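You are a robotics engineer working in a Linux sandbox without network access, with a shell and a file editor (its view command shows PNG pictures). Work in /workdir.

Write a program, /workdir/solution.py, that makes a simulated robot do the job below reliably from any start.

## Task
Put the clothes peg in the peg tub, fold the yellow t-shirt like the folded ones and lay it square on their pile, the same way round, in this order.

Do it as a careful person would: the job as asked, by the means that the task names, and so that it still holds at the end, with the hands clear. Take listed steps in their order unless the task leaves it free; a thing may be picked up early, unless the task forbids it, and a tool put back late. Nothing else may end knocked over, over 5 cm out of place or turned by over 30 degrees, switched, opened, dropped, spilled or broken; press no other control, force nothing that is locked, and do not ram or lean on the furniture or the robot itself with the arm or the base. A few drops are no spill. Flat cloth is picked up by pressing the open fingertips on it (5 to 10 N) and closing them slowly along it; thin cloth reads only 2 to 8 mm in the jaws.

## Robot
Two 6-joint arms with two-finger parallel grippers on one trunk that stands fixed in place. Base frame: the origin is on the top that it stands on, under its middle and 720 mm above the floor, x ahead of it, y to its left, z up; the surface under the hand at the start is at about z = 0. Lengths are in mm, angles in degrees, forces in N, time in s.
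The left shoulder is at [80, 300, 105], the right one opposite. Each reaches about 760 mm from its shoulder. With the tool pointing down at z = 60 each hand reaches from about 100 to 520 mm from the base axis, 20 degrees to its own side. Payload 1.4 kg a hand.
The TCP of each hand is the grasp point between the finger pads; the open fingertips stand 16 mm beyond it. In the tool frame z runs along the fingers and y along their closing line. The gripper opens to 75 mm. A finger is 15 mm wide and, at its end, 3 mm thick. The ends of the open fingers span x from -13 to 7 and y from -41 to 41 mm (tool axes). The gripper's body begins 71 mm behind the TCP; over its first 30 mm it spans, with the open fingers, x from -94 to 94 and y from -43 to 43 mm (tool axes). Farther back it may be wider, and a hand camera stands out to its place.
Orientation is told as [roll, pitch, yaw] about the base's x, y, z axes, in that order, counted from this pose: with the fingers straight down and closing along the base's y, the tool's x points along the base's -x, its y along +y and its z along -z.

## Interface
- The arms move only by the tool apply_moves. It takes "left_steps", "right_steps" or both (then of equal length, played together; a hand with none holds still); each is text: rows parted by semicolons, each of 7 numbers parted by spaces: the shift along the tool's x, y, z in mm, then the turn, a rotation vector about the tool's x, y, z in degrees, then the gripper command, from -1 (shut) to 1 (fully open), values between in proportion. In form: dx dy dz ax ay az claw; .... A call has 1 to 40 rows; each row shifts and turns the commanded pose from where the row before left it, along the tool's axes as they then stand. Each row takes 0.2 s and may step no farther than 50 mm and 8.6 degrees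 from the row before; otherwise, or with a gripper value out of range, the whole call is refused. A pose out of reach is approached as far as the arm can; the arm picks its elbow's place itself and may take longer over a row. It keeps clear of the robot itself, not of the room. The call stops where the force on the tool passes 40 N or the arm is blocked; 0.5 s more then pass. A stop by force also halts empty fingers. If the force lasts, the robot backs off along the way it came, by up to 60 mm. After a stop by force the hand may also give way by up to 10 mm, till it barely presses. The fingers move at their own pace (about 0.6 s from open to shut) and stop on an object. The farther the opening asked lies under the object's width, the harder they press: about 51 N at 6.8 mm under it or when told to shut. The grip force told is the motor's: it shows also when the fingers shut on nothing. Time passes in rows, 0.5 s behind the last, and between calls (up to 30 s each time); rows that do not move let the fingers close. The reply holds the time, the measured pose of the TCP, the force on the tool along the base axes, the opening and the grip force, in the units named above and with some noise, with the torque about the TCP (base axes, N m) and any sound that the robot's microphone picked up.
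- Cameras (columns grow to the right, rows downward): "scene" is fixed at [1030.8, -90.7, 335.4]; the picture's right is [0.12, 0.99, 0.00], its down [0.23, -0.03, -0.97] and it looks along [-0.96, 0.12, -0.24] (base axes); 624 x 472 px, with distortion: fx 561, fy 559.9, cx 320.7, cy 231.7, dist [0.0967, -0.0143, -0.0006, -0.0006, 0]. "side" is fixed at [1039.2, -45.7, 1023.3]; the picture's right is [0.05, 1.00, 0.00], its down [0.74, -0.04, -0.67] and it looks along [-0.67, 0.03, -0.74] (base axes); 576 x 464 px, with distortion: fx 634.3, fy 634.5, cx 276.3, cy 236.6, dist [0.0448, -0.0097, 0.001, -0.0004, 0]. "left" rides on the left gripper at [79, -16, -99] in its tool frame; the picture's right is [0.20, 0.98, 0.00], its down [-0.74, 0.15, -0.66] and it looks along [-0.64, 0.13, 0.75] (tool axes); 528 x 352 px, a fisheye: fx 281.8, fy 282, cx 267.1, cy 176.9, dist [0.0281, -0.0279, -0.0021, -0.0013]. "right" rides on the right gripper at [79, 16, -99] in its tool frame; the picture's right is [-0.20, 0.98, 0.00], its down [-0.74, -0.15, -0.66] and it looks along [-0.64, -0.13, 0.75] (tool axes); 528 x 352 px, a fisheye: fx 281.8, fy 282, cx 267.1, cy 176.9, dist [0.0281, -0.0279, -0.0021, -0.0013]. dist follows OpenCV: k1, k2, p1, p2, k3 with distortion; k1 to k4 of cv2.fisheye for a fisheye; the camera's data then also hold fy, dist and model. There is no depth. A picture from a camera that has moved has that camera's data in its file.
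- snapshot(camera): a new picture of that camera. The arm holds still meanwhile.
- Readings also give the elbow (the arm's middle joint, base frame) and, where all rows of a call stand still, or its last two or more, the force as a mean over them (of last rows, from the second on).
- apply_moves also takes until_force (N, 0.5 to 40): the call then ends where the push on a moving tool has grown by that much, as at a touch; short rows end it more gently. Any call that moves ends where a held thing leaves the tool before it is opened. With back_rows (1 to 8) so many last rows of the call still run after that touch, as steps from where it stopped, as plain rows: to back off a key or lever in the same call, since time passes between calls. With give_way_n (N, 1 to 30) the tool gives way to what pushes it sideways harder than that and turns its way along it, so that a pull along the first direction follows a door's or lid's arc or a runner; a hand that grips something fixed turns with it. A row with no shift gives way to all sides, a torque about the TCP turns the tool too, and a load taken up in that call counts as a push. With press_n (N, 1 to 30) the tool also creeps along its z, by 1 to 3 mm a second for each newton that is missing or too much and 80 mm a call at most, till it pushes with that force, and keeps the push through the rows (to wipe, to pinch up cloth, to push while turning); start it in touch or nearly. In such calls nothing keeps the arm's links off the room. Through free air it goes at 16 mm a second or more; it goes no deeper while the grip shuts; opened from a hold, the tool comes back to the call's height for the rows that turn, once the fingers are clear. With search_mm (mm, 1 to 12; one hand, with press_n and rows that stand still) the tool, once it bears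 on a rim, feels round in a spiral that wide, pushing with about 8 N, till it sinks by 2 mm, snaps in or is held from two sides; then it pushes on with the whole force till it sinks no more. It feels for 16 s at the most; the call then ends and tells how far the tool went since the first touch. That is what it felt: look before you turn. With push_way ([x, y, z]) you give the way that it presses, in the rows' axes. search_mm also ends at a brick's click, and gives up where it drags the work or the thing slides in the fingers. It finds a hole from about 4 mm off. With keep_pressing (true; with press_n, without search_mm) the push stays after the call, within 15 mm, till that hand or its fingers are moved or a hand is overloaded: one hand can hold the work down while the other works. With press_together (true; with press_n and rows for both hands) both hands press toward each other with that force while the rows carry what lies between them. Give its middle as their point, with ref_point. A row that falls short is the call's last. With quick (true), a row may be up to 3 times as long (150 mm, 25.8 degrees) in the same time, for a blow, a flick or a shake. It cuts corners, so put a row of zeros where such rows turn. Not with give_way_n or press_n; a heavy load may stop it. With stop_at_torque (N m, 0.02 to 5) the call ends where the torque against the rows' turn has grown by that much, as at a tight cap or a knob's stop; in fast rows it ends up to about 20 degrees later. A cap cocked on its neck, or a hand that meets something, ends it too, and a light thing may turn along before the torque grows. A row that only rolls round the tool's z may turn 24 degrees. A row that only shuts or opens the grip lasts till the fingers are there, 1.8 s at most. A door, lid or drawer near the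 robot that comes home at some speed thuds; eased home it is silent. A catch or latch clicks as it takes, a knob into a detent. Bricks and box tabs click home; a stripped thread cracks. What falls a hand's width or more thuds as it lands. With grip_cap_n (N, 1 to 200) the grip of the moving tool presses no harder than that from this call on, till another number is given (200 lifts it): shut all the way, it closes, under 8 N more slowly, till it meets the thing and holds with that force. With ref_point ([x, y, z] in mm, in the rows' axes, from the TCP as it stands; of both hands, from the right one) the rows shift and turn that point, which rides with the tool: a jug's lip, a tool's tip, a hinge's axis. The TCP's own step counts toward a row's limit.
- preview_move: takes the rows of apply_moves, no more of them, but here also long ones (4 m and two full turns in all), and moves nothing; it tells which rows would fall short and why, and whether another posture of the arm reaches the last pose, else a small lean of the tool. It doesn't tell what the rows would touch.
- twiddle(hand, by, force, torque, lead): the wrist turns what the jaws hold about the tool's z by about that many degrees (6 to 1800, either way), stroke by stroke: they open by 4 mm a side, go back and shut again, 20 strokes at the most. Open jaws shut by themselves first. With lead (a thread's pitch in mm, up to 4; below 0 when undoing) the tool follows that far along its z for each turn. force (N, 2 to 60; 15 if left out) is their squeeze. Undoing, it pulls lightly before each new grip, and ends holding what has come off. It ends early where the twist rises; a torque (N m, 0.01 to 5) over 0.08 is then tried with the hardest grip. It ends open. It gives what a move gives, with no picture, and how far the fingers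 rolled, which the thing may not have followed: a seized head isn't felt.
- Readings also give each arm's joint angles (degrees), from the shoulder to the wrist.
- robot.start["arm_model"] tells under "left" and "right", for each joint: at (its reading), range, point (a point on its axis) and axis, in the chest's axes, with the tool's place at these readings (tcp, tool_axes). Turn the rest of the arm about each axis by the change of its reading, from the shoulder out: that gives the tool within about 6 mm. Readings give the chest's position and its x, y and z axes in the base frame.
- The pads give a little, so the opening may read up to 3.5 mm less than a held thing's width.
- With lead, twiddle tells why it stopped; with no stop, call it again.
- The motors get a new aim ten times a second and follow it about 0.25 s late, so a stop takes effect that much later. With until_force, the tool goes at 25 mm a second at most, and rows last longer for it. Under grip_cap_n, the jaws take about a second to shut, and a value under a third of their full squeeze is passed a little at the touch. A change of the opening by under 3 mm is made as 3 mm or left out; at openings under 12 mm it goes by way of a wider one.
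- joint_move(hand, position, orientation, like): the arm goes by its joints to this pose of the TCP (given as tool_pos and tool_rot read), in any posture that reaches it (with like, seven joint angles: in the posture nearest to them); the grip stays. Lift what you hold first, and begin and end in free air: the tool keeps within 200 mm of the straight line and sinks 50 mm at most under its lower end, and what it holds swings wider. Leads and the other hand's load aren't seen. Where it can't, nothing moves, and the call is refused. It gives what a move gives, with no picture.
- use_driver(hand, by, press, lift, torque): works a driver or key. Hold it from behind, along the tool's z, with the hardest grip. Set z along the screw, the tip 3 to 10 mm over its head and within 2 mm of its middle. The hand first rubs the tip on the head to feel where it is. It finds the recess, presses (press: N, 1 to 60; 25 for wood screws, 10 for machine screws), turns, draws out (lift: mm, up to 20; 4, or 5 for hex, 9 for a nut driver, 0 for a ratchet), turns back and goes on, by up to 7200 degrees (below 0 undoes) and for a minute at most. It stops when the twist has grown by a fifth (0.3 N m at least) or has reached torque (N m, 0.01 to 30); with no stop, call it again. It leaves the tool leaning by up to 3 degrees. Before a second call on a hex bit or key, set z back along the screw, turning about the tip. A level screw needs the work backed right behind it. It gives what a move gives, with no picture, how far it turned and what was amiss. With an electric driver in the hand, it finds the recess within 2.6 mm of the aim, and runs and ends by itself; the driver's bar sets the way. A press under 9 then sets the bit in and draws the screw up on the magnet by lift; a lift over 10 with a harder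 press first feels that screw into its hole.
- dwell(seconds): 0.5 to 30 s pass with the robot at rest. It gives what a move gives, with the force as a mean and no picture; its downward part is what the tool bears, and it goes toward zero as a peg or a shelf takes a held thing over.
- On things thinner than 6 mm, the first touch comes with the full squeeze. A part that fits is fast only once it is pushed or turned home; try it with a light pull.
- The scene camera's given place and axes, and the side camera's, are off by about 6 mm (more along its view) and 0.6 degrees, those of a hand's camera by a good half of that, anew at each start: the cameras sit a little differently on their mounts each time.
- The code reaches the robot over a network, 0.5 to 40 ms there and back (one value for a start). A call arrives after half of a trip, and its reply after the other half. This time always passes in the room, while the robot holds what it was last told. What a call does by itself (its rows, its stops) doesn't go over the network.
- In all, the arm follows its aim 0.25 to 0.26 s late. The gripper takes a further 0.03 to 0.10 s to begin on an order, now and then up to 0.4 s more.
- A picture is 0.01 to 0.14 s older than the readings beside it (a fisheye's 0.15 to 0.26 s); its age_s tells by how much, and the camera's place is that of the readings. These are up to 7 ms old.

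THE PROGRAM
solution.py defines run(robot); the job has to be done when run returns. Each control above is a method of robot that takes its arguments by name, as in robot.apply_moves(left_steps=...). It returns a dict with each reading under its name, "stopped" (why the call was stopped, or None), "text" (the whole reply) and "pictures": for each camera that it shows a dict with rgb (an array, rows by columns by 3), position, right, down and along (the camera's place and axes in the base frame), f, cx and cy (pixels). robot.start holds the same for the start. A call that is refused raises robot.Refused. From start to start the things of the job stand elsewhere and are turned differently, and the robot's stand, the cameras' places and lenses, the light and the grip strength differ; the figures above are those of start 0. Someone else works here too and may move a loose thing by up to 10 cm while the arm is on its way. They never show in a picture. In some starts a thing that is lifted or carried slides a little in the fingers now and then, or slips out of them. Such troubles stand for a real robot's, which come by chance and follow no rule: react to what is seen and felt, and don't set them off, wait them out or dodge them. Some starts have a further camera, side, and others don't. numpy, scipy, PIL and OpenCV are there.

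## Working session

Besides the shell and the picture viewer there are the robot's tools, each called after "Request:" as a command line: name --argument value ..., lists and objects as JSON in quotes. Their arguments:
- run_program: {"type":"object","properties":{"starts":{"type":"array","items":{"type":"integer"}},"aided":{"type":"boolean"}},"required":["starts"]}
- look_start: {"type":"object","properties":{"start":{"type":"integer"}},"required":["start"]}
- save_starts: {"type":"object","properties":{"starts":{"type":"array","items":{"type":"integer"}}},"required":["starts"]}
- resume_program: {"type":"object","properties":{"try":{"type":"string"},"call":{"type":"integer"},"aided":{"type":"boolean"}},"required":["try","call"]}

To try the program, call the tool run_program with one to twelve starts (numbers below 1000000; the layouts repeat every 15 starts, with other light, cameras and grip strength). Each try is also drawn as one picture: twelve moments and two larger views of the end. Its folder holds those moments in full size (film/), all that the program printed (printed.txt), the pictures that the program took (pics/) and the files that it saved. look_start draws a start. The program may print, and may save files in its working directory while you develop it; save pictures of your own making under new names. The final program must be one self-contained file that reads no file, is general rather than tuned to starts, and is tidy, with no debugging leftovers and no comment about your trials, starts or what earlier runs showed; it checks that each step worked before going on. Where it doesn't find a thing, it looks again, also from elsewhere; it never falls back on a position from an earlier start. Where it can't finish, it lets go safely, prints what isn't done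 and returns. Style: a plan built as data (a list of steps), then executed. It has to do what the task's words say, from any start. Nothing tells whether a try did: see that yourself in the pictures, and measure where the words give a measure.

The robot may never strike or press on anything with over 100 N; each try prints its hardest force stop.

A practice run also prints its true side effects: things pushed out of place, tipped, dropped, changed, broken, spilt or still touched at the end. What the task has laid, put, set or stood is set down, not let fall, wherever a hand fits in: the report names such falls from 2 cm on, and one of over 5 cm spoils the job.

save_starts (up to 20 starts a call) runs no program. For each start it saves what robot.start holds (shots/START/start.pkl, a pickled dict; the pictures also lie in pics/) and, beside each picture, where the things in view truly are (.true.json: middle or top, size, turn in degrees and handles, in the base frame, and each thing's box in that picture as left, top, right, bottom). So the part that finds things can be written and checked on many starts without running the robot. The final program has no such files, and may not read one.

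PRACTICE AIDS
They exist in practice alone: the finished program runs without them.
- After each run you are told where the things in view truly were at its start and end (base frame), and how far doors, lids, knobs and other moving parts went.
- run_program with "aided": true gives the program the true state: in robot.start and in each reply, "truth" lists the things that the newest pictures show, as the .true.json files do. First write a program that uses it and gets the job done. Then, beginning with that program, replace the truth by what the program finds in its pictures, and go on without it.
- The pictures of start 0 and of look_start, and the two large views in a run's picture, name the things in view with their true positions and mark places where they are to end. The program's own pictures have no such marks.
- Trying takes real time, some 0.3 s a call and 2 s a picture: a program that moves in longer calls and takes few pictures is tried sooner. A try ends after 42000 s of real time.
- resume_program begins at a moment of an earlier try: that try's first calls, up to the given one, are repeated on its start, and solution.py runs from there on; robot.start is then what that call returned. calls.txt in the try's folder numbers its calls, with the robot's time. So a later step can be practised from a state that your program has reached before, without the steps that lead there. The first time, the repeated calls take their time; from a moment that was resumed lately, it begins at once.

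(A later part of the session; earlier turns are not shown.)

```bash
cd /workdir; cat dev/src/f_job.py
```

```text
# ---------------------------------------------------------------- the job

SIDE = dict(left=1, right=-1)
# Joint readings, alike for both arms.
LOOK = np.array([-15, -12, 93, 74, 31, 78.0])
ASIDE = np.array([-40, -20, 70, 70, 90, 0.0])
SURVEY = ([-4, 13, 39, 36, 34, -103], [20, 28, 30, 80, 94, -107], [17, 10, 79, 83, 99, -88], [60, -29, 120, 72, 146, -109],
          [52, -36, 84, 59, 124, 110], [-55, -32, 74, 82, 91, 106], [-4, 30, 65, 81, 49, 96], LOOK)
FAST = dict(quick=True, speed=500)
BRISK = dict(quick=True, speed=300)
HEM_X = 55.0  # the hem lies no nearer to the robot
HELD, FIRM = 0.25, 1.75  # mm between the jaws that tell of cloth, and of a whole ridge of it


@dataclass
class Kind:
    """How a loose thing is told in the pictures."""
    name: str
    find: object
    colour: tuple
    level: float


PEG = Kind("clothes peg", find_peg, RED, PEG_HEIGHT / 2)
TUB = Kind("peg tub", find_tub, GREEN, TUB_HEIGHT)


@dataclass
class Nip:
    """A pinch at an edge: one finger stands on the cloth, the other sweeps the edge up to it."""
    edge: np.ndarray
    inward: float
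    heading: float  # of the ridge between the jaws, at right angles to `inward`
    depth: float = 26.0
    thick: float = 3.0
    level: float = 0.0  # of what the cloth lies on

    @property
    def opening(self):
        return self.depth + 14


class Robot:
    """What the hands can do, and what they have seen."""

    def __init__(self, robot):
        self.hands = Hands(robot)
        self.pictures = []
        self.table = self.pile = self.pile_home = self.tub = self.tub_home = None
        self.bed = None  # where the shirt is to be spread: a frame at its hem
        self.shirt = None  # the same, where it has come to lie
        self.pack = None  # the folded shirt on the table

    def go(self, holding=(), **options):
        """Moves the hands named in the options; those in `holding` have to hold cloth after it."""
        ways = {hand: options.pop(hand) for hand in HANDS if hand in options}
        if not self.hands.move(ways, **options):
            near = all(last.tip is not None and norm(self.hands.tip(hand) - last.tip) < 30 for hand, (*_, last) in ways.items())
            if self.hands.reading["stopped"] or not near:
                raise Trouble(f"a move was cut short ({self.hands.reading['stopped'] or 'out of reach'})")
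        if options.get("fine") and not options.get("touching"):
            for hand, listed in ways.items():
                if self.hands.tip(hand)[2] > listed[-1].tip[2] + 12:
                    raise Trouble(f"something is in the way of the {hand} hand")
        for hand in holding:
            if self.hands.opening(hand) < HELD:
                raise Trouble(f"the {hand} hand holds no cloth")

    def go_both(self, pairs, **options):
        self.go(**dict(zip(HANDS, zip(*pairs))), **options)

    @property
    def middle(self):
        """The y about which the shirt is handled."""
        return self.bed.point(LENGTH / 2, 0)[1]

    def view(self, hand, spot, height, offset=(0.0, 0.0), opening=None):
        joints = self.hands.vantage(hand, spot, height, self.table, offset,
                                    self.hands.aperture[hand] if opening is None else opening)
        self.go(**{hand: [Way(joints=joints, opening=opening)]}, rest=1, **FAST)
        return self.hands.picture(hand)

    def overlook(self):
        turned = {hand: LOOK - [side * self.middle / 6, 0, 0, 0, 0, 0] for hand, side in SIDE.items()}
        self.go(**{hand: [Way(joints=turned[hand], opening=OPEN)] for hand in HANDS}, rest=1, **FAST)
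        return [self.hands.picture(hand) for hand in HANDS]

    def cloth(self, z=3.0):
        """The shirt's silhouette; where the usual look doesn't show it, the hands look at the table's ends."""
        pictures = self.overlook()
        for hand, side in SIDE.items():
            if not silhouettes(pictures, self.table, self.pile, z)[0]:
                pictures += [self.view(hand, np.array([300, side * 380, 0]), 450)]
        return Cloth(pictures, self.table, self.pile, z)

    def clearance(self, xy):
        """How much room the tub and the pile leave to the fingers."""
        return np.minimum(self.tub.outside(xy), self.pile.outside(xy) + 10)

    def stance(self, hand, nip):
        """The heading, tilt and lean for a nip that the arm reaches with its elbow well bent."""
        arm, side = self.hands.arms[hand], np.sign(wrap(nip.inward - nip.heading))
        turned, tilt, off = (a.ravel() for a in np.meshgrid(np.r_[-60:61:5.0], np.r_[-20:56:2.5], np.r_[-6:25:3.0]))
        lean = bearing([nip.opening, nip.thick]) + off
        tools = tool_axes(nip.heading + turned, tilt, side * lean)
        cost = np.abs(turned) + turned ** 2 / 40 + 0.4 * np.abs(tilt) + np.maximum(2.5 * off, -4 * off)
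        for z in 0, 70:
            joints, margin = arm.inverse(at_height(nip.edge, nip.level + z) - tools @ TIP, tools)
            cost += 30 * np.maximum(MARGIN + 2 - margin, 0) + 4 * np.maximum(42 - joints[:, 2] - arm.crook, 0)
        best = cost.argmin()
        return nip.heading + turned[best], tilt[best], side * lean[best]

    def nip(self, force=7.0, **nips):
        """Takes hold of the cloth's edge with one hand or both; gives each hand's heading and tilt."""
        if any(self.clearance(nip.edge) < 35 for nip in nips.values() if not nip.level):
            raise Trouble("the cloth lies too close to the tub or the pile")
        stances = {hand: self.stance(hand, nip) for hand, nip in nips.items()}

        def ways(*stages):
            listed = {}
            for hand, nip in nips.items():
                heading, tool = stances[hand][0], tool_axes(*stances[hand])
                inward = unit(heading + np.sign(wrap(nip.inward - nip.heading)) * 90)
                listed[hand] = []
                for z, opening, more in stages:
                    opening = opening or nip.opening
                    xy = nip.edge + inward * (nip.depth - opening / 2 - 2)
                    listed[hand].append(Way(at_height(xy, nip.level + z + dip(tool, opening)), tool, opening, **more))
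            return listed

        z, sweep = -1, int(np.ceil(max(nip.opening for nip in nips.values()) / 17))
        self.go(**ways((120, None, {}), (75, None, {})), **FAST)
        self.go(**ways((38, None, {})))
        for enough in FIRM, FIRM, HELD:
            self.go(**ways((15, None, {})), fine=True)
            swept = self.hands.move(ways((z + 2, None, dict(press=force - 1, rows=2)), (z, 12, dict(press=force, rows=sweep)),
                                         (z - 1, 4, dict(press=force))), fine=True, touching=True)
            nips = {hand: replace(nip, edge=nip.edge + 12 * swept * unit(nip.inward))
                    for hand, nip in nips.items() if not (swept and self.hands.opening(hand) > enough)}
            if not nips:
                return {hand: stance[:2] for hand, stance in stances.items()}
            z += -3 if swept else 3
            self.go(**{hand: [self.hands.shifted(hand, [0, 0, 6], opening=max(30, self.hands.opening(hand)), rows=2), listed[0]]
                       for hand, listed in ways((35, None, {})).items()}, speed=150)
        raise Trouble(f"the {min(nips)} hand caught no cloth")

    def let_go(self, hands=HANDS, away=(0.0, 0.0), opening=32.0, up=90.0):
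        self.go(**{hand: [Way(opening=opening), self.hands.shifted(hand, at_height(np.multiply(away, [1, SIDE[hand]]), up))]
                   for hand in hands}, **BRISK)

    def recover(self):
        """Sets down on the table whatever the hands still hold, lets go and lifts them clear."""
        hands, ways = self.hands, {}
        for hand in HANDS:
            tip = hands.tip(hand)
            if HELD < hands.opening(hand) < 30 and tip[2] > 45 and self.bed:
                xy = np.array([np.clip(tip[0], 240, 360), np.clip(tip[1], self.middle - 200, min(self.middle + 200, pile_edge(self) - 120))])
                ways[hand] = [hands.aloft(hand, xy, z, 0) for z in (max(tip[2], 140), 45)]
        if ways:
            hands.move(ways, **BRISK)
        for hand in HANDS:
            up = max(0, 150 - hands.tip(hand)[2])
            hands.move({hand: [Way(opening=max(45, hands.opening(hand))), hands.shifted(hand, [0, 0, up])]}, grip_cap_n=200)


def look_round(job):
    """Checks the arms against their cameras and finds the table."""
    hands, pictures = job.hands, []
    job.go(**{hand: [hands.shifted(hand, [0, 0, 130])] for hand in HANDS})
    for joints in SURVEY:
        job.go(left=[Way(joints=joints)], right=[Way(joints=joints)], rest=2, **FAST)
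        pictures += [hands.picture(hand) for hand in HANDS]
    calibrate(hands.arms, pictures)
    job.table = find_table(pictures)
    job.pictures = pictures


def look_at_pile(job, rough):
    """The top of the pile, if a closer look shows a rectangle there."""
    spot = at_height(rough.middle, rough.top)
    pictures = [job.view("left", spot, 380, offset) for offset in ((90, -150), (0, 0))]
    calibrate(job.hands.arms, job.pictures + pictures)
    for pile, fill in find_piles(pictures, job.table, level_of(pictures, rough)):
        if fill > 0.8 and norm(pile.middle - rough.middle) < 130:
            return pile
    return None


def find_bed(pile):
    """Where to spread the shirt, turned no more than it takes for the fingers at its sleeve to clear the pile."""
    beds = [Box(np.array([HEM_X - 0.4 * heading, 0.6 * heading]), heading, np.zeros(2)) for heading in np.r_[0:-25:-2.0]]
    return next((bed for bed in beds if pile.outside(bed.point(*SLEEVE.T)).min() > 38), beds[-1])


def find_the_pile(job):
    for rough, _ in find_piles(job.pictures, job.table, 40.0):
        job.pile = look_at_pile(job, rough)
        if job.pile:
            job.bed = find_bed(job.pile)
            job.go(left=[Way(joints=LOOK)], **FAST)
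            return
    raise Trouble("the pile of folded t-shirts isn't to be seen")


def spot(job, kind, rough):
    """Looks at a thing from above, first where it is thought to be, then over the rest of the table."""
    spots = [] if rough is None else [(rough.middle, 280)]
    for xy, height in spots + [((300, y), 450) for y in (-200, -400, 0)]:
        found = kind.find([job.view("right", at_height(xy, 0), height)], job.table)
        if found and norm(found.middle - xy) > 45:
            found = kind.find([job.view("right", at_height(found.middle, 0), 280)], job.table)
        if found:
            return found
    raise Trouble(f"the {kind.name} isn't to be seen")


def hover(job, kind, thing, ways):
    """Brings the right hand over a thing, and follows it if it has been moved meanwhile; gives its place."""
    for _ in range(4):
        job.go(right=ways(thing), rest=1, **FAST)
        if lies_in(job.hands.picture("right"), job.table, thing, kind.colour, kind.level):
            return thing
        thing = spot(job, kind, thing)
    raise Trouble(f"the {kind.name} isn't where it was seen")


def handy(job, hand, xy, heading, period):
    """The heading, of those that are as good, that suits the wrist best."""
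    azimuth = job.hands.arms[hand].azimuth(xy)
    return azimuth + wrap(heading - azimuth, period)


def peg_in_tub(job, rough):
    """Finds the tub anew, and tells whether the peg lies in it."""
    job.tub = spot(job, TUB, rough)
    return lies_in(job.hands.picture("right"), job.table, replace(job.tub, size=job.tub.size - 20), RED, PEG.level)


def put_peg_in_tub(job):
    hands = job.hands

    def over(box, period, z, opening=None):
        tool = tool_axes(handy(job, "right", box.middle, box.heading, period))
        tool = hands.arms["right"].within_reach(at_height(box.middle, 60), tool)[1]
        return Way(at_height(box.middle, z + dip(tool, 45)), tool, opening)

    job.go(right=[Way(opening=OPEN)], grip_cap_n=200)
    if peg_in_tub(job, job.tub or find_tub(job.pictures, job.table)):
        return
    peg = spot(job, PEG, find_peg(job.pictures, job.table))
    peg = hover(job, PEG, peg, lambda peg: [over(peg, 180, z, 60) for z in (130, 65)])
    job.go(right=[over(peg, 180, 35)])
    job.go(right=[over(peg, 180, 3)], fine=True, speed=120)
    job.go(right=[Way(opening=0)], grip_cap_n=15, touching=True)
    job.go(right=[hands.shifted("right", [0, 0, 110])])
    tub = hover(job, TUB, spot(job, TUB, job.tub), lambda tub: [over(tub, 90, 120)])
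    if hands.opening("right") < 4:
        raise Trouble("the clothes peg isn't in the hand")
    job.go(right=[over(tub, 90, 75)])
    job.go(right=[over(tub, 90, 8)], fine=True, speed=120)
    job.go(right=[Way(opening=42), over(tub, 90, 110), Way(opening=OPEN)], grip_cap_n=200)
    if not peg_in_tub(job, tub):
        raise Trouble("the clothes peg isn't in the tub")


def carry_tub(job, goal):
    """Carries the tub by a wall, and sets it down on a goal."""
    hands, hand, tub = job.hands, "right", job.tub
    goal, arm = goal.facing(tub.heading), hands.arms[hand]

    def grip(box, wall, flip, z, **more):
        return way(box.middle + (tub.size.mean() / 2 - 2) * unit(box.heading + wall), z, box.heading + wall + flip, **more)

    def ease(choice):
        ways = [grip(box, *choice, 45) for box in (tub, goal)]
        joints, margin = arm.inverse(np.array([w.tip - w.tool @ TIP for w in ways]), np.array([w.tool for w in ways]))
        return min(margin.min(), 25) - np.abs(joints[:, 5]).max() / 20

    choice = max(((wall, flip) for wall in (0, 90, 180, 270) for flip in (90, -90)), key=ease)
    tub = hover(job, TUB, tub, lambda found: [grip(found.facing(tub.heading), *choice, 125, opening=36)]).facing(tub.heading)
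    job.tub_home = job.tub_home or tub
    job.go(**{hand: [grip(tub, *choice, 75)]})
    job.go(**{hand: [grip(tub, *choice, 28)]}, fine=True, speed=120)
    job.go(**{hand: [Way(opening=0)]}, grip_cap_n=25, touching=True)
    if hands.opening(hand) < HELD:
        raise Trouble("the peg tub isn't in the hand")
    job.go(**{hand: [grip(tub, *choice, 42), grip(goal, *choice, 42)]}, speed=150)
    job.go(**{hand: [grip(goal, *choice, 27)]}, speed=80, fine=True, touching=True)
    job.go(**{hand: [Way(opening=30), grip(goal, *choice, 130), Way(opening=OPEN)]}, grip_cap_n=200)
    if not peg_in_tub(job, goal):
        raise Trouble("the clothes peg isn't in the tub")
    if norm(job.tub.middle - goal.middle) > 20 or abs(wrap(job.tub.heading - goal.heading, 90)) > 15:
        raise Trouble("the peg tub doesn't stand where it should")


def make_room(job):
    """Sets the tub aside, in the table's front right corner."""
    corner = replace(job.table, middle=job.table.corners(-62)[1])
    if norm(job.tub.middle - corner.middle) > 25:
        carry_tub(job, corner)


def put_tub_back(job):
    if job.tub_home:
        job.tub = spot(job, TUB, job.tub)
        if norm(job.tub.middle - job.tub_home.middle) > 15 or abs(wrap(job.tub.heading - job.tub_home.heading, 90)) > 10:
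            carry_tub(job, job.tub_home)
```

```bash
cd /workdir; cat dev/src/g_spread.py dev/src/h_fold.py dev/src/e_shirt.py
```

```text
# ---------------------------------------------------------------- spreading the shirt

HELD_AT = 25.0  # from the hem to where a nip at its corner holds
COLUMN = 146.0  # how far the fingertips keep from the axis of their arm's column
CREASE, HEM_CREASE = 100.0, 114.0  # from the middle line to where the sleeves and the hem's corners are folded in


def front(job, y=0.0):
    """The x of the table's front edge."""
    return np.interp(y, *job.table.corners()[1:3].T[::-1])


def table_end(job, frame, across=0.0):
    """How far along a frame the table reaches."""
    x, y = frame.point(0, across)
    return (front(job, y) - x) / unit(frame.heading)[0]


def pile_edge(job):
    """The y at which the pile begins."""
    return job.pile.corners()[:, 1].min()


def other(hand):
    return HANDS[1 - HANDS.index(hand)]


def cramped(job, xy):
    """By how much the tub, the pile and the table's edge leave too little room for a nip at some points."""
    return np.maximum(45 - job.clearance(xy), 0) + np.maximum(xy[:, 0] + 25 - front(job, xy[:, 1]), 0)


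def corner_nip(job, hand, cloth, corner, depth=38.0):
    corner = cloth.rim[(np.linalg.norm(cloth.rim - corner, axis=1) + 10 * cramped(job, cloth.rim)).argmin()]
    inward = bearing(cloth.around(corner, 55) - corner)
    return Nip(corner, inward, handy(job, hand, corner, inward + 90, 180), depth)


def take_up(job, **nips):
    """Nips the shirt and lifts it a little."""
    hands, stances = job.hands, job.nip(**nips)
    job.go(**{hand: [hands.aloft(hand, hands.tip(hand), 120, stances[hand][0])] for hand in nips}, holding=nips, **BRISK)


def fetch_corner(job, hand, cloth, corner):
    """One hand draws a corner to where the other one reaches it."""
    hands, goal = job.hands, np.array([min(390, front(job) - 70), job.middle / 2 - SIDE[hand] * 60])
    take_up(job, **{hand: corner_nip(job, hand, cloth, corner)})
    path = (goal + [-30, SIDE[hand] * 110], 170), (goal, 20)
    job.go(**{hand: [hands.aloft(hand, xy, z, hands.heading(hand)) for xy, z in path]}, holding=[hand], **BRISK)
    job.let_go([hand], away=(0, -20), opening=45)
    cloth = job.cloth()
    tips = cloth.tips()
    return cloth, tips[np.linalg.norm(tips - goal, axis=1).argmin()]


def take_far_end(job, holder):
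    """One hand draws the shirt out into a band; the other one takes the band's end."""
    hands, side, taker = job.hands, SIDE[holder], other(holder)
    x, first = min(310, front(job) - 140), min(job.middle / 4 - side * 130, pile_edge(job) - 110)
    last = min(290, pile_edge(job)) if side > 0 else first - 390
    path = (first + side * 70, 380), (first, 590), (first + side * 80, 520), (last, 600 - 0.9 * abs(last - first))
    job.go(**{holder: [hands.aloft(holder, (x, y), z, -side * 30) for y, z in path]}, holding=[holder], **BRISK)
    pictures = []
    for y in first + side * np.array([50, 220]):
        pictures.append(job.view(taker, np.array([x, y, 0]), 380, (0, -side * 50)))
        if patches(coloured(pictures, YELLOW, 3.0, job.pile)[0], 15000):
            break
    band = Cloth(pictures, job.table, job.pile)
    take_up(job, **{taker: corner_nip(job, taker, band, band.outermost(-side * 115), 30)})


def level_pair(job, frame, along, z, span, turned=0.0):
    """Waypoints for both hands abreast; a hand that passes its arm's column keeps clear of it."""
    pair = []
    for hand, side in SIDE.items():
        ahead, beside = frame.local(job.hands.arms[hand].base) - [along, 0]
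        out = min(span / 2, side * beside - np.sqrt(COLUMN ** 2 - ahead ** 2)) if abs(ahead) < COLUMN else span / 2
        pair.append(job.hands.aloft(hand, frame.point(along, side * out), z, frame.heading - side * turned))
    return pair


def stretch(job, frame, along, z, turned, step, give):
    """Draws the hands apart till the cloth holds them back; gives the span at which it is just taut."""
    hands = job.hands
    span = min(norm(hands.tip("left") - hands.tip("right")), 440)
    job.go_both([level_pair(job, frame, 330, 320, span - 20, turned), level_pair(job, frame, along, z, span - 10, turned)],
                holding=HANDS, **BRISK)
    for span in np.r_[span + step:640:step]:
        job.go_both([level_pair(job, frame, along, z, span, turned)], holding=HANDS, touching=True, speed=150)
        got = norm(hands.tip("left") - hands.tip("right"))
        if span - got > give:
            break
    return got - give / 3


def brink(job, frame):
    """How far along a frame the shirt hangs clear of the table."""
    return min(500, table_end(job, frame) + 20)


def draw_on(job, frame, span, length, end, far, turns, dragged):
    """Hangs the shirt beyond the table's front edge and draws it on, till the hands are at `end` along the frame.

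    Its lower end, `length` under the hands, is dragged some way and comes to lie at `far`."""
    start = brink(job, frame)
    out = start + 0.6 * span / 2 * abs(unit(frame.heading)[1])
    alongs = np.linspace(start - 100, end, 7)
    path = [(start, length + 55), (out, out + length - far - dragged),
            *zip(alongs, np.maximum(alongs + length - far - (dragged - 25) * np.linspace(0.8, 0, 7), 14)), (end, 14)]
    job.go_both([level_pair(job, frame, along, z, span, np.interp(along, [end + 85, start], turns[::-1])) for along, z in path],
                holding=HANDS, quick=True, speed=220)


def ends_frame(job):
    """The line on which a shirt that is held by two ends clears the pile."""
    return Box(np.array([HEM_X, min(25, pile_edge(job) - 305)]), 0.0, np.zeros(2))


def span_of_ends(job):
    return stretch(job, ends_frame(job), 295, 420, 0, 30, 26)


def lay_by_ends(job, span, holder):
    """Lays down the shirt that hangs by two ends; if these lie too close together, `holder` takes another one first."""
    frame, base = ends_frame(job), job.hands.arms["left"].base
    if span < 460:
        job.go(**{holder: [Way(opening=OPEN), Way(), Way(joints=ASIDE)]}, **FAST)
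        take_far_end(job, other(holder))
        span = span_of_ends(job)
    beside_base = min(abs(base[1] - span / 2 - side * frame.middle[1]) for side in (1, -1))
    end = max(base[0] - HEM_X + np.sqrt(max(185 ** 2 - beside_base ** 2, 0)), 15)
    draw_on(job, frame, span, 370, end, table_end(job, frame) - 30, (0, 0), 50)
    job.let_go(away=(-5, 5), opening=36)
    return "ends"


def lay_from_heap(job, cloth, holder):
    """One hand takes the corner farthest to the right, and the other one the end that then trails."""
    corner = cloth.outermost(-90, 1)
    if job.hands.arms[holder].radius(corner) > 540:
        cloth, corner = fetch_corner(job, other(holder), cloth, corner)
    job.go(**{other(holder): [Way(joints=ASIDE)]}, **FAST)
    take_up(job, **{holder: corner_nip(job, holder, cloth, corner)})
    take_far_end(job, holder)
    return lay_by_ends(job, span_of_ends(job), holder)


def lay_by_corners(job, cloth, corners):
    """Takes the shirt by two corners; their span tells whether they are the hem's."""
    corners = sorted(corners, key=lambda xy: -xy[1])
    take_up(job, **{hand: corner_nip(job, hand, cloth, corner, 34) for hand, corner in zip(HANDS, corners)})
    span = span_of_ends(job)
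    return lay_by_hem(job, HELD_AT) if 285 < span < 365 else lay_by_ends(job, span, "left")


def take_hem(job, cloth, hem):
    """Takes the hem's corners; where the table is too short, the sides above them, so that the hem turns up."""
    held_at = min(LENGTH + 8 - table_end(job, job.bed, 54), 90)
    if held_at < HELD_AT + 10:
        held_at = HELD_AT
        nips = {hand: corner_nip(job, hand, cloth, hem.point(0, -side * hem.size[1] / 2), 34) for hand, side in SIDE.items()}
    else:
        nips = {hand: Nip(cloth.crossing(hem.point(held_at, 0), hem.heading - side * 90), hem.heading + side * 90,
                          wrap(hem.heading + 180), 36) for hand, side in SIDE.items()}
    take_up(job, **nips)
    return held_at


def lay_by_hem(job, held_at):
    """Lays down the shirt that hangs by its hem, with the collar away from the robot, and folds the corners in."""
    hands, length = job.hands, LENGTH + 10 - held_at
    span = stretch(job, job.bed, brink(job, job.bed), length + 50, 95, 15, 15)
    draw_on(job, job.bed, span, length, 15, 15 + length, (95, 150), 110)
    job.shirt = replace(job.bed, middle=(hands.tip("left") + hands.tip("right"))[:2] / 2 - held_at * unit(job.bed.heading))
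    for hand in HANDS:
        turn_in_corner(job, hand, held_at, span / 2)
    return "hem"


def turn_in_corner(job, hand, along, out):
    """A hand takes the corner that it holds over the crease, slantwise, so as not to pull at the sleeve."""
    frame, radius, side = job.shirt, out - HEM_CREASE, SIDE[hand]

    def at(angle, z, beyond=0.0, **more):
        share = angle / 180
        xy = frame.point(along + 18 * share, side * (HEM_CREASE + radius * unit(angle)[0] - beyond))
        tool = swung(swung(tool_axes(-side * (150 + 25 * share)), -side * 90, 25 * share), 180, 15 * share)
        return Way(at_height(xy, z), turn_z(frame.heading) @ tool, **more)

    job.go(**{hand: [at(45, 12 + 0.55 * radius), at(90, 12 + 0.85 * radius), at(135, 16 + 0.55 * radius), at(180, 22)]},
           holding=[hand], speed=150)
    job.go(**{hand: [at(180, 20, opening=24), at(180, 24, 8), at(180, 85, 5), way((240, side * 190), 190, -side * 120)]}, **BRISK)


def follow(job, cloth):
    """Brings the shirt's frame up to date by its neck; tells whether that shows where it should."""
    frame, collar, misfit = cloth.collar(job.shirt)
    found = misfit < 5 and abs(collar - LENGTH) < 28 and abs(frame.heading - job.bed.heading) < 7
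    if found:
        job.shirt = replace(frame, middle=frame.point(collar - LENGTH, 0))
    return found


def lies_spread(job, cloth):
    """Whether the shirt lies with its back up, at its full length and width, and with both shoulders out."""
    if cloth.face < 0 or not follow(job, cloth):
        return False
    frame = job.shirt
    return all(side * frame.local(cloth.crossing(frame.point(LENGTH - down, 0), frame.heading + side * 90))[1] > 135
               for down in (70, 140, 210) for side in (1, -1))


def loose_corner(cloth, keeper):
    """Of the corners that a lay by two ends has left lying beyond them, the one farthest from the keeper's end."""
    ends = np.array([cloth.outermost(toward, 1) for toward in (-100, 100)])
    tips = [tip for tip in cloth.tips() if tip[0] > ends[:, 0].mean() + 55 and np.linalg.norm(ends - tip, axis=1).min() > 90]
    return max(tips, key=lambda tip: tip @ unit(-SIDE[keeper] * 70), default=None)


def next_lay(job, cloth, laid, keeper):
    """Takes the shirt up in the way that suits how it lies, and lays it down; tells by what it was held."""
    hem, corner = cloth.hem(), loose_corner(cloth, keeper)
    if hem:
        return lay_by_hem(job, take_hem(job, cloth, hem))
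    if laid == "hem" and cloth.face > 0:
        return lay_by_corners(job, cloth, [cloth.outermost(toward, 1) for toward in (70, -70)])
    if laid == "ends" and corner is not None:
        return lay_by_corners(job, cloth, [corner, cloth.outermost(SIDE[keeper] * 100, 1)])
    return lay_from_heap(job, cloth, "left" if laid == "hem" else "right")


def spread_shirt(job):
    """A lay by two ends frees the hem; a lay by the hem spreads the rest."""
    laid = None
    for attempt in range(12):
        cloth = job.cloth()
        if laid == "hem" and lies_spread(job, cloth):
            return
        try:
            laid = next_lay(job, cloth, laid, "left" if attempt % 3 == 0 else "right")
        except Trouble as trouble:
            print(f"The t-shirt is taken up anew: {trouble}.")
            laid = None
            job.recover()
    raise Trouble("the t-shirt doesn't lie spread out")


# ---------------------------------------------------------------- folding

HALF = 240.0  # the length of the folded shirt


def look_at_shirt(job):
    cloth = job.cloth(z=7)
    follow(job, cloth)
    return cloth, job.shirt


def fold_inward(job, hand, nip, shift):
    """Takes an edge over the crease and a little way along the shirt, and wipes it off the fingers."""
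    frame, side = job.shirt, SIDE[hand]
    heading, tilt = job.nip(**{hand: nip})[hand]
    along, out = frame.local(job.hands.tip(hand))
    radius, mirrored = max(side * out - CREASE, 12), 2 * frame.heading - heading

    def at(angle, z, arch=0.0, beyond=0.0, **more):
        share = angle / 180
        xy = frame.point(along + shift * (1 - unit(angle)[0]) / 2, side * (CREASE + radius * unit(angle)[0]))
        tool = tool_axes(heading + (mirrored - heading) * share, tilt, side * 22 * share)
        z += arch * radius + 9 * share + dip(tool, 8)
        return Way(at_height(xy + beyond * unit(mirrored - side * 90), z), tool, **more)

    job.go(**{hand: [at(45, 8, 0.55), at(90, 8, 0.8), at(135, 8, 0.55), at(180, 12)]}, holding=[hand], quick=True, speed=160)
    job.go(**{hand: [at(180, 7), at(180, 7, 0, 4, opening=14), at(180, 9, 0, 40), at(180, 70, 0, 56)]}, fine=True, speed=150)


def fold_side(job, hand, cloth):
    """Folds in a sleeve, or else what sticks out farthest on its side."""
    frame, side = job.shirt, SIDE[hand]
    along, out = (frame.local(cloth.rim) * [1, side]).T
    widest = out[along > 270].max(initial=0)
    if widest < HALF_WIDTH:
        edge = cloth.rim[(out - cramped(job, cloth.rim)).argmax()]
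        return fold_inward(job, hand, Nip(edge, frame.heading - side * 90, frame.heading, 22, 5), 0)
    short = np.maximum(widest - max(0.37 * (widest - HALF_WIDTH), 6) - out, 0)
    edge = cloth.rim[(np.abs(along - 315) + 8 * short + 20 * cramped(job, cloth.rim)).argmin()]
    inward = frame.heading - side * np.clip(-side * wrap(bearing(cloth.around(edge, 60) - edge) - frame.heading), 60, 125)
    return fold_inward(job, hand, Nip(edge, inward, inward + side * 90), min(8, LENGTH - 140 - frame.local(edge)[0]))


def fold_sides(job):
    """Folds both sides in, till nothing sticks out beyond the creases."""
    for _ in range(6):
        cloth, frame = look_at_shirt(job)
        along, across = frame.local(cloth.rim).T
        if cloth.face < 0 or along.min() > 110 or along.max() < LENGTH - 45:
            raise Trouble("the t-shirt no longer lies at its full length")
        wide = [hand for hand, side in SIDE.items() if (side * across).max() > CREASE + 24]
        if not wide:
            return
        try:
            fold_side(job, wide[0], cloth)
        except Trouble as trouble:
            print(f"A side is folded anew: {trouble}.")
            job.recover()
    raise Trouble("the t-shirt's sides aren't folded in")


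def fold_in_half(job):
    """Both hands draw the shirt out by its shoulders, and take them over to the hem."""
    hands, (cloth, frame) = job.hands, look_at_shirt(job)
    foot = frame.local(cloth.crossing(frame.point(HALF, 0), frame.heading + 180))[0]
    lower = np.interp(foot, [5, 45], [HALF + 4, HALF - 19])  # from the hem to the crease, less where the hem is turned up

    def shoulder(side):
        along = min(LENGTH - 30, table_end(job, frame, side * CREASE) - 25)
        edge = cloth.crossing(frame.point(along, 0), frame.heading + side * 90)
        return Nip(edge, frame.heading - side * 122, frame.heading - side * 32, 36, 9)

    job.nip(**{hand: shoulder(side) for hand, side in SIDE.items()})
    tips = np.array([frame.local(hands.tip(hand)) for hand in HANDS])
    held_at, half = tips[:, 0].mean(), max(np.ptp(tips[:, 1]) / 2 + 6, 72)
    within_reach = [along for along in np.r_[held_at:700:2.0]
                    if all(hands.arms[hand].radius(frame.point(along, side * half)) < 610 for hand, side in SIDE.items())]
    drawn = min(275 - frame.point(lower / 2, 0)[0], max(within_reach, default=held_at) - held_at)
    crease, radius = lower + drawn, held_at - lower

    def pair(angle, z, lean, roll, tilt=0.0, wider=0.0, beyond=0.0):
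        left = 1 - angle / 180
        along = crease + radius * unit(angle)[0] + 6 * (1 - left) - beyond
        return tuple(way(frame.point(along + (tip[0] - held_at) * unit(angle)[0], tips[:, 1].mean() * left + side * (half + wider)),
                         z, frame.heading, tilt, -side * lean, side * roll) for tip, side in zip(tips, (1, -1)))

    arc = [pair(angle, 18 + share * radius, *turned) for angle, share, *turned in (
        (50, 0.62, 42, 62, 25), (95, 0.85, 42, 95, 15), (130, 0.62, 40, 122, 5), (160, 0.26, 38, 143))]
    job.go_both([pair(0, 30, 15, 32, 18, beyond=drawn - 15), pair(8, 40, 22, 34, 32)], holding=HANDS, speed=150)
    job.go_both([*arc, pair(180, 24, 36, 152)], holding=HANDS, quick=True, speed=170)
    job.go_both([(Way(opening=22),) * 2, pair(180, 32, 34, 150, 0, 22), pair(180, 75, 30, 140, 0, 40),
                 pair(180, 150, 15, 110, 10, 60, -40)], quick=True, speed=200)
    job.pack = replace(frame, middle=frame.point(crease - HALF / 2, 0))


# ---------------------------------------------------------------- seeing the shirt

LENGTH, HALF_WIDTH = 483.0, 174.0
# Where a sleeve is taken hold of: along the shirt from its hem, and out from its middle line.
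SLEEVE = np.array([[250, 180], [290, 215], [330, 228], [370, 228]], float)
# The top edge: out from the middle line, and how far it there lies under the collar's tips.
NECK = np.array([[0, 24, 40, 54, 66, 120], [10, 8, 4, 0, 9, 32]])


def silhouettes(pictures, table, pile, z):
    """The large yellow patches on the table beside the pile, and where the pictures show no yellow."""
    shown, bare = coloured(pictures, YELLOW, z, beside=pile)
    near = np.abs(table.local(GRID)[..., 1]) < table.size[1] / 2
    return patches(cv2.morphologyEx(np.uint8(shown & near), cv2.MORPH_OPEN, disc(3)), 8000), bare


class Cloth:
    """The shirt's silhouette on the table."""

    def __init__(self, pictures, table, pile, z=3.0):
        found, bare = silhouettes(pictures, table, pile, z)
        if not found:
            raise Trouble("the t-shirt isn't to be seen")
        self.mask = found[0]
        prints = patches(cv2.morphologyEx(np.uint8(self.mask & bare), cv2.MORPH_CLOSE, disc(6)), 1200)
        self.badge = GRID[prints[0]].mean(0) if prints else None
        self.face = -1 if prints else 1  # 1 where the back is up
        self.depth = ndimage.gaussian_filter(
            CELL * (ndimage.distance_transform_edt(self.mask) - ndimage.distance_transform_edt(~self.mask)), 1.0)
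        cells = max(cv2.findContours(np.uint8(self.mask), cv2.RETR_EXTERNAL, cv2.CHAIN_APPROX_NONE)[0], key=len)[:, 0, ::-1]
        self.rim = cells * CELL + CORNER

    def around(self, xy, radius):
        """The middle of the cloth within a radius."""
        points = GRID[self.mask]
        return points[np.linalg.norm(points - xy, axis=1) < radius].mean(0)

    def outermost(self, toward, slack=12.0):
        """The corner, or the middle of the edge, that lies farthest toward a bearing."""
        reach = self.rim @ unit(toward)
        near = np.linalg.norm(self.rim - self.rim[reach.argmax()], axis=1) < 110
        chosen = self.rim[near & (reach > reach.max() - slack)]
        return chosen[np.abs((chosen - chosen.mean(0)) @ unit(toward + 90)).argmin()]

    def tips(self):
        """The points where the silhouette sticks out."""
        filling = sample(ndimage.gaussian_filter(np.float32(self.mask), 22 / CELL), self.rim)
        return self.rim[(filling == ndimage.minimum_filter1d(filling, 31, mode="wrap")) & (filling < 0.4)]

    def crossing(self, start, toward, reach=400):
        """Where a line from a point on the cloth leaves it."""
        line = start + np.r_[0:reach:1.0][:, None] * unit(toward)
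        return line[np.argmax(np.r_[sample(self.depth, line)[:-1] < 0, True])]

    def rectangle(self, heading):
        """The rectangle that most of the rim follows."""
        rough = Box.round(self.rim).facing(heading)
        fit = optimize.least_squares(lambda p: Box(p[:2], p[2], p[3:]).outside(self.rim),
                                     np.r_[rough.middle, rough.heading, rough.size], loss="soft_l1", f_scale=4).x
        return Box(fit[:2], fit[2], fit[3:])

    def hem(self):
        """A straight edge as long as the hem, with square corners: a frame at its middle, headed into the cloth."""
        found = []
        for first, second in permutations(self.tips(), 2):
            width = norm(second - first)
            hem = Box((first + second) / 2, wrap(bearing(second - first) - 90), np.array([0, width]))
            edge = np.r_[hem.point(0, np.linspace(-0.5, 0.5, 12) * width), hem.point(np.r_[20:90:15], width / 2),
                         hem.point(np.r_[20:90:15], -width / 2)]
            off = np.abs(sample(self.depth, edge)).mean()
            if 280 < width < 385 and off < 14 and sample(self.depth, hem.point(50, 0)) > 25 and unit(hem.heading)[0] < -0.7:
                found.append((off, hem))
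        return min(found, key=lambda item: item[0])[1] if found else None

    def collar(self, frame):
        """Turns a frame at the hem toward the neck; gives it, how far off the collar is, and the neck's misfit."""
        found = [(frame, 0.0, np.inf)]
        for heading in frame.heading + np.r_[-12:12.1:0.25]:
            turned = replace(frame, heading=heading)
            along, across = turned.local(self.rim).T
            near = (along > 300) & (np.abs(across) < 85)
            if near.sum() > 60:
                tops = along[near] + np.interp(np.abs(across[near]), *NECK)
                slope = np.clip(np.polyfit(across[near], tops, 1)[0], -0.08, 0.08)
                found.append((turned, tops.mean(), np.std(tops - slope * across[near])))
        return min(found, key=lambda item: item[2])
```

```bash
cd /workdir; cat dev/src/b_hands.py; cat dev/x1.py dev/x2.py dev/t_push.py dev/mk.py
```

```text
@dataclass
class Way:
    """A waypoint: where the fingertips and the tool's axes truly are to be, or else joint readings."""
    tip: object = None
    tool: object = None
    opening: float = None
    joints: object = None
    press: float = 0.0  # N, downward
    rows: int = 1


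def way(xy, z, heading, tilt=0.0, lean=0.0, roll=0.0, **more):
    return Way(at_height(xy, z), tool_axes(heading, tilt, lean, roll), **more)


def width(opening):
    """The opening to command: a narrow one shuts the jaws."""
    return min(opening, OPEN) if opening >= SHUT else 0.0


def split_rows(rows, parts):
    """The same motion, with each row cut into so many equal parts."""
    return np.array([np.r_[Rotation.from_rotvec(-row[3:] * k / n, degrees=True).apply(row[:3]), row[3:]] / n
                     for row, n in zip(rows, parts) for k in range(n)])


class Hands:
    """Moves both hands through waypoints and takes pictures with their cameras."""

    def __init__(self, robot):
        self.robot = robot
        self.reading = dict(robot.start)
        chest = np.array(robot.start["chest position"])
        self.arms = {h: Arm(robot.start["arm_model"][h], chest) for h in HANDS}
        self.command = {h: self.read(h) for h in HANDS}
        self.settled = {h: 1 for h in HANDS}
        self.mounts = {h: self.mount(h, Picture(robot.start["pictures"][h])) for h in HANDS}
        self.lag = {h: np.zeros(6) for h in HANDS}
        self.aperture = {h: OPEN for h in HANDS}

    def read(self, hand):
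        angles = Rotation.from_euler("xyz", self.reading[hand + "_tool_rot"], degrees=True)
        return np.array(self.reading[hand + "_tool_pos"], float), angles.as_matrix() @ DOWN

    def mount(self, hand, picture):
        """The camera's place and axes in the tool frame."""
        tcp, tool = self.read(hand)
        return (picture.position - tcp) @ tool, picture.axes @ tool

    def joints(self, hand):
        return np.array(self.reading[hand + "_joint angles"])[self.arms[hand].used]

    def pose(self, hand):
        return self.arms[hand].true_pose(*self.read(hand))

    def tip(self, hand):
        tcp, tool = self.pose(hand)
        return tcp + tool @ TIP

    def heading(self, hand):
        """The heading of the closing line, counted from the arm's azimuth so as not to wrap."""
        tcp, tool = self.pose(hand)
        azimuth = self.arms[hand].azimuth(tcp)
        return azimuth + wrap(bearing(tool[:, 1]) - 90 - azimuth)

    def opening(self, hand):
        return self.reading[hand + "_opening"]

    def shifted(self, hand, shift, **more):
        """A waypoint beside the hand's present place."""
        return Way(self.tip(hand) + shift, self.pose(hand)[1], **more)

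    def aloft(self, hand, xy, z, heading, **more):
        """A waypoint with the fingers swung outward as far as suits the height."""
        swing = np.interp(z, [40, 220, 400, 480, 600], [0, 28, 62, 80, 95])
        return Way(at_height(xy, z), swung(tool_axes(heading), self.arms[hand].azimuth(xy), swing), **more)

    def target(self, hand, way, fine):
        """The pose to command for a waypoint."""
        arm = self.arms[hand]
        if way.joints is not None:
            return arm.forward(way.joints)[:2]
        tip, tool = way.tip, way.tool
        tcp, leaned = arm.within_reach(tip - tool @ TIP, tool)
        tcp, tool = arm.read_pose(tcp + (tool - leaned) @ TIP, leaned)
        extra = self.lag[hand] * fine
        if way.press:
            joints = arm.inverse(tcp, tool)[0]
            give = arm.yielding(joints, tip, [0, 0, -way.press])
            extra = extra + np.r_[give[:3] + np.cross(give[3:], tcp - tip), give[3:]]
        return arm.within_reach(tcp + extra[:3], Rotation.from_rotvec(extra[3:]).as_matrix() @ tool)

    def stretch(self, hand, start, end, way, count):
        """The rows that lead from one pose to the next."""
        arm = self.arms[hand]
        first, last = arm.inverse(*start)[0], arm.inverse(*end)[0]
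        poses = [arm.blend(start, end, share) if way.joints is None else arm.forward(first + (last - first) * share)
                 for share in np.arange(1, count) / count]
        poses = [start, *poses, end]
        return np.array([np.r_[a[1].T @ (b[0] - a[0]), np.degrees(rotation_vector(a[1].T @ b[1]))]
                         for a, b in zip(poses, poses[1:])])

    def move(self, ways, speed=230.0, rest=0, fine=False, touching=False, **options):
        """Plays the waypoints of one or both hands together; tells whether they got through.

        With `fine` the hands also make up for the lag that their last free move left."""
        for _ in range(4):
            rows, marks = self.rows(ways, speed, fine, options.get("quick"))
            for hand in ways:
                rows[hand] += [[0.0] * 6 + [self.aperture[hand]]] * rest
            ended = self.play(rows, options)
            for hand in ways:
                self.take_stock(hand, ended is None, fine or touching, touching)
            if ended is None:
                return True
            done = int(np.searchsorted(marks, ended, "right"))
            if self.reading["stopped"] or done == len(marks):
                return not self.reading["stopped"]
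            ways = {hand: listed[done:] for hand, listed in ways.items()}
        return False

    def rows(self, ways, speed, fine, quick):
        """Each hand's rows for the waypoints, and the number of the row that ends each waypoint."""
        limits = (148.0, 25.5) if quick else (49.5, 8.5)
        rows, counts = {h: [] for h in ways}, []
        for together in zip(*ways.values()):
            ends, count = {}, max(way.rows for way in together)
            for hand, way in zip(ways, together):
                ends[hand] = self.command[hand]
                self.arms[hand].opening = width(max(self.aperture[hand], way.opening or 0))
                if way.tip is not None or way.joints is not None:
                    ends[hand] = self.target(hand, way, fine)
                count = max(count, int(np.ceil(norm(ends[hand][0] - self.command[hand][0]) / (speed * 0.2))))
            for _ in range(3):
                steps = {h: self.stretch(h, self.command[h], ends[h], way, count) for h, way in zip(ways, together)}
                excess = np.max([np.linalg.norm(s.reshape(-1, 2, 3), axis=2) / limits for s in steps.values()], (0, 2))
                if excess.max() <= 1:
                    break
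                count = max(count + 1, int(np.ceil(excess.sum())))
            steps = {h: split_rows(s, np.maximum(np.int32(np.ceil(excess)), 1)) for h, s in steps.items()}
            count = max(map(len, steps.values()))
            counts.append(count)
            for hand, way in zip(ways, together):
                before = self.aperture[hand]
                self.aperture[hand] = before if way.opening is None else way.opening
                openings = np.linspace(before, self.aperture[hand], count + 1)[1:]
                rows[hand] += np.c_[steps[hand], openings if way.rows > 1 else [openings[-1]] * count].tolist()
                self.command[hand], self.arms[hand].opening = ends[hand], OPEN
        return rows, np.cumsum(counts)

    def play(self, rows, options):
        """Sends the rows; gives the number of the row that ended them early, if one did."""
        for first in range(0, max(map(len, rows.values())), 40):
            steps = {hand + "_steps": "; ".join(
                " ".join(f"{v:.3f}" for v in [*row[:6], 2 * width(row[6]) / OPEN - 1])
                for row in listed[first:first + 40]) for hand, listed in rows.items()}
            self.reading = self.robot.apply_moves(**steps, **options)
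            short = re.search(r"out of reach.*?rows? (\d+)", self.reading["text"])
            if short or self.reading["stopped"]:
                return first + (int(short[1]) if short else 0)
        return None

    def take_stock(self, hand, through, biased, touching):
        """Keeps track of the commanded pose, which the robot doesn't tell, and of the hand's lag behind it."""
        tcp, tool = self.read(hand)
        if not through:
            self.command[hand], self.settled[hand], self.lag[hand] = (tcp, tool), 1, np.zeros(6)
            return
        command_tcp, command_tool = self.command[hand]
        lag = np.r_[command_tcp - tcp, rotation_vector(command_tool @ tool.T)]
        if not biased:
            self.settled[hand] += 1
            drift = lag / self.settled[hand]
            self.command[hand] = command_tcp - drift[:3], Rotation.from_rotvec(-drift[3:]).as_matrix() @ command_tool
            lag = lag - drift
        if not touching:
            self.lag[hand] = lag

    def vantage(self, hand, spot, height, table, offset, opening):
        """Joint readings that put the camera over a spot, with the spot clear of the fingers in its picture."""
        arm, (position, axes) = self.arms[hand], self.mounts[hand]
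        eye = at_height(spot[:2] + np.asarray(offset), spot[2] + height)
        gaze = (spot - eye) / norm(spot - eye)
        aim = [0, -0.3, 1] if opening > 50 else [-0.55, -0.25, 1]
        tool = Rotation.align_vectors([gaze], [aim @ axes])[0]
        tools = (Rotation.from_rotvec(np.radians(np.r_[0:360:6])[:, None] * gaze) * tool).as_matrix()
        tcps = eye - tools @ position
        joints, margin = arm.inverse(tcps, tools)
        wrists = tcps - tools @ arm.hand
        to_wall = np.min([table.size[1] / 2 - table.local(points)[:, 1] for points in (tcps, wrists)], 0)
        cost = np.abs(joints - self.joints(hand)).max(1) + 50 * np.maximum(MARGIN + 5 - margin, 0) + 5 * np.maximum(150 - to_wall, 0)
        best = cost.argmin()
        return arm.inverse(*arm.within_reach(tcps[best], tools[best]))[0]

    def picture(self, hand):
        """A picture of a hand's camera, with the camera where it truly is."""
        picture = Picture(self.robot.snapshot(camera=hand)["pictures"][hand])
        picture.joints, picture.hand = self.joints(hand), hand
        picture.correct(self.arms[hand].error(picture.joints, picture.position, camera=True))
        picture.free = clear_of_fingers(picture, *self.pose(hand), self.opening(hand))
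        return picture


def clear_of_fingers(picture, tcp, tool, opening):
    """The pixels that the camera's own gripper doesn't hide."""
    finger = np.array([[8, 0, 16], [-13, 0, 16], [8, 4, 16], [-13, 4, 16], [9, 22, -66], [-30, -4, -58], [-30, 22, -66]])
    parts = [(finger + [0, opening / 2, 0]) * [1, side, 1] for side in (1, -1)]
    hidden = np.zeros(picture.rgb.shape[:2], np.uint8)
    for part in parts:
        pixels = picture.project(tcp + part @ tool.T)
        cv2.fillConvexPoly(hidden, cv2.convexHull(np.int32(pixels[pixels[:, 0] > -50])), 1)
    height, width = hidden.shape
    hidden[int(0.83 * height):, int(0.15 * width):int(0.85 * width)] = 1
    return cv2.dilate(hidden, cv2.getStructuringElement(cv2.MORPH_ELLIPSE, (17, 17))) == 0

SNAP=('draw_on_pile','take_off_pile')
BUDGET=5400; FORCED=[1]
def print(*a): say('P:',*[str(x)[:130] for x in a])
def late():
    if time.time()-T0>BUDGET: raise SystemError('enough')
_nl=next_lay
def next_lay(job,c,laid,k):
    h=c.hem(); say('fit',laid,'face',c.face,'hem',h and (I(h.middle),round(h.heading),round(h.size[1]))); late()
    save_state(job,'lay')
    return _nl(job,c,laid,k)
_fo=follow
def follow(job,c):
    f,l,m=c.collar(job.shirt); ok=_fo(job,c); o=job.shirt.local(c.rim); say(f'neck {f.heading-job.bed.heading:.1f}deg {l:.0f} sd{m:.1f}',int(ok),'w',I([o[:,1].min(),o[:,1].max()]),'foot',round(o[:,0].min())); return ok
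def tbox(heading):
    t=THINGS['yellow t-shirt']; return Box.round(np.array(t['corners'])[:,:2]).facing(heading),t
_fp=find_pack
def find_pack(job):
    c,p=_fp(job); o=p.outside(c.rim)
    if sys._getframe(1).f_code.co_name=='check_pack':
        b,t=tbox(p.heading); say('pack',I(p.middle),round(p.heading),I(p.size),'out',I([o.min(),o.max()]),'badge',c.badge is not None and I(p.local(c.badge)),'true',I(b.size),'top',t['top_z'])
    job.seen=p; return c,p
_bc=best_course
def best_course(job,pack):
    global course
    _c=course; L=[]
    def course(*a): r=_c(*a); L.append(a[2:]); return r
    r=_bc(job,pack); course=_c; say('bends',I(L[-1])); return r
def look(job):
    spot=at_height(job.pile.middle,job.pile.top)
    job.view('left',spot,430,opening=0); job.view('left',spot,150,(150,-200),opening=0)
    s=THINGS['folded yellow t-shirt2']; s0=THINGS['folded yellow t-shirt1']; f=Box(np.array(s['centre'][:2]),s['yaw']-90,np.array([244,215.])); b,t=tbox(f.heading)
    say('ONPILE',I(f.local(b.middle)),round(b.heading-f.heading),I(b.size),I(f.local(np.array(t['corners']))),'neck',I(f.local(np.array(t['neck']))),'top',t['top_z'],'slab',I(job.pile.local(f.middle)),round(f.heading-job.pile.heading))
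    if FORCED[0]: FORCED[0]-=1; raise Trouble('forced')
PLAN[-1].action=look
_st=stretch
def stretch(job,*a):
    s=_st(job,*a); say('span',round(s)); return s
_at=attempt
def attempt(job,action):
    say('==',action.__name__); ok=_at(job,action); save_state(job,action.__name__); return ok
def whole(job):
    try: say(execute(job,PLAN))
    except SystemError: say('ENOUGH')
    say(execute(job,TIDY_UP))
SNAP=('lay_on_pile',)
def snap(hands):
    hands.robot.snapshot(camera='scene')
    try: hands.robot.snapshot(camera='side')
    except Exception: pass
def look(job):
    spot=at_height(job.pile.middle,job.pile.top)
    job.view('left',spot,380,opening=0); job.view('left',spot,150,(150,-200),opening=0)
    t=THINGS['yellow t-shirt']; s=THINGS.get('folded yellow t-shirt2')
    say('corners',I(job.pile.local(np.array(t['corners']))),'top',t['top_z'],'slab',s and (I(job.pile.local(np.array(s['centre']))),round(s['yaw']-90-job.pile.heading)))


TRAIL=150; BALANCE=11; ALONG=8
def course(job, pack, first, second):
    grip, share = np.array([ALONG, pack.size[1] / 2 - 38]), np.linspace(0, 1, 25)[:, None]
    start, end = pack.point(*grip), job.pile.point(*grip)
    path, places = start + (end - start) * share + 6.75 * share * (1 - share) * (first * (1 - share) + second * share) * [1, 0], [pack]
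    for step, point in zip(np.diff(path, axis=0), path[1:]):
        swing = unit(bearing(step) - places[-1].heading - bearing(grip - [BALANCE, -15]))[1] * norm(step) / TRAIL
        place = replace(pack, heading=places[-1].heading + np.degrees(swing))
        places.append(replace(place, middle=point - grip @ place.axes))
    return path, places
def tr(job,w):
    job.hands.picture('left'); t=THINGS['yellow t-shirt']; b=Box.round(np.array(t['corners'])[:,:2]).facing(w); say('   truth',I(b.middle),round(b.heading),I(b.size),'neck',round(bearing(np.array(t['centre'])-t['neck'])),'model',round(w),'slab',I(THINGS['folded yellow t-shirt2']['centre'][:2]))
def plan(job,pack):
    def cost(first, second):
        places = course(job, pack, first, second)[1]
        gap = min(replace(place, middle=place.point(0, 15), size=place.size - [0, 30]).outside(job.hands.arms['left'].base) for place in places)
        return abs(places[-1].heading - job.pile.heading) + max(50 - gap, 0) / 2 + (first / 80) ** 2 + (second / 80) ** 2
    return min(((first, second) for first in np.r_[-120:121:15.0] for second in np.r_[-180:181:10.0]), key=lambda pair: cost(*pair))
def lay_on_pile(job):
    hands, pile, hand = job.hands, job.pile, "left"
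    cloth, pack = find_pack(job)
    bends=plan(job,pack); say('bends',I(bends))
    edge = cloth.crossing(pack.point(ALONG, 0), pack.heading + 90)
    job.nip(FORCE, **{hand: Nip(edge, pack.heading - 90, pack.heading, *NIP)})
    path, places = course(job, pack, *bends)
    off = pack.local(hands.tip(hand)) - pack.local(path[0]) + [0, 18]
    top = pile.top + 7
    def at(index, z, beyond=0.0, **more):
        place = places[index] if index + 1 < len(path) else pile
        return way(path[index] + (off + [0, beyond]) @ place.axes, z, places[min(index+2,24)].heading if index<22 else pile.heading, 0, -20, **more)
    def height(index):
        return np.interp(norm(path[-1] - path[index]), [0, 35, 80, 150, 230, 480, 600], [top + 24, top + 70, top + 95, top + 80, 125, 110, 40])
    for idx in (2,4,6,8,10,12,14),(16,18,),(20,21),(22,23,24):
        job.go(left=[at(index, height(index)) for index in idx], holding=[hand], speed=150); tr(job,places[idx[-1]].heading)
    job.go(left=[at(24, top + 16)], fine=True, speed=150)
    job.go(left=[at(24, top + 18, 19, opening=48, rows=3), at(24, top + 24, 45), at(24, top + 100, 50)], fine=True, speed=130)
FORCE,NIP=10.0,(54,6,0)
exec(open('/workdir/dev/mock.py').read())
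import time
def look_at_pile(job,p): return p
_pp=plan_push
def plan_push(job,goal,lead):
    t=time.time(); w,p=_pp(job,goal,lead); a=job.pile; c=p.middle-a.middle
    tl=[round(np.degrees(np.arccos(-x.tool[2,2]))) for x in w]
    print('   push',I(a.middle),round(a.heading),'->',I(p.middle),round(p.heading),'slant',round(wrap(bearing(c)-(a.heading+p.heading)/2,90)),'at',I(a.local(w[0].tip)),'tilt',tl[0],tl[5],tl[-1],f'{time.time()-t:.1f}s'); return w,p
for i in map(int,sys.argv[1:]):
    job=mock(i); print('layout',i); wall={1:780,7:587,14:587}.get(i,825); r=job.table.corners()[0,1]; job.table.middle[1]=(wall+r)/2; job.table.size[1]=wall-r
    job.pack=replace(job.bed,middle=job.bed.point(220 if i!=14 else 150,0),size=np.array([230,220.])); synth(job,job.pack.corners())
    try: bring_pile(job); lay_on_pile(job); put_pile_back(job)
    except Trouble as t: print('TROUBLE',t)
# usage: mk.py exp.py[,more.py] "step1 step2 ..." [run_dir_name step_name]
import sys,glob,base64,zlib
src=''.join(open(f).read() for f in sorted(glob.glob('/workdir/dev/src/*.py')))
src+=open('/workdir/dev/dbg.py').read()+open('/workdir/dev/harness.py').read()
for f in sys.argv[1].split(','): src+=open('/workdir/dev/'+f).read()
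if len(sys.argv)>3:
    f=sorted(glob.glob(f'/workdir/runs/{sys.argv[3]}/state_*_{sys.argv[4]}.pkl'))[-1]
    src+=f"\nRESUME={base64.b64encode(zlib.compress(open(f,'rb').read())).decode()!r}\n"
    print('resume',sys.argv[3],'call',int(f.split('state_')[1].split('_')[0]))
src+=f"\ndef run(robot): play(robot,[{','.join(sys.argv[2].split())}])\n"
open('/workdir/solution.py','w').write(src)
compile(src,'s','exec')
```

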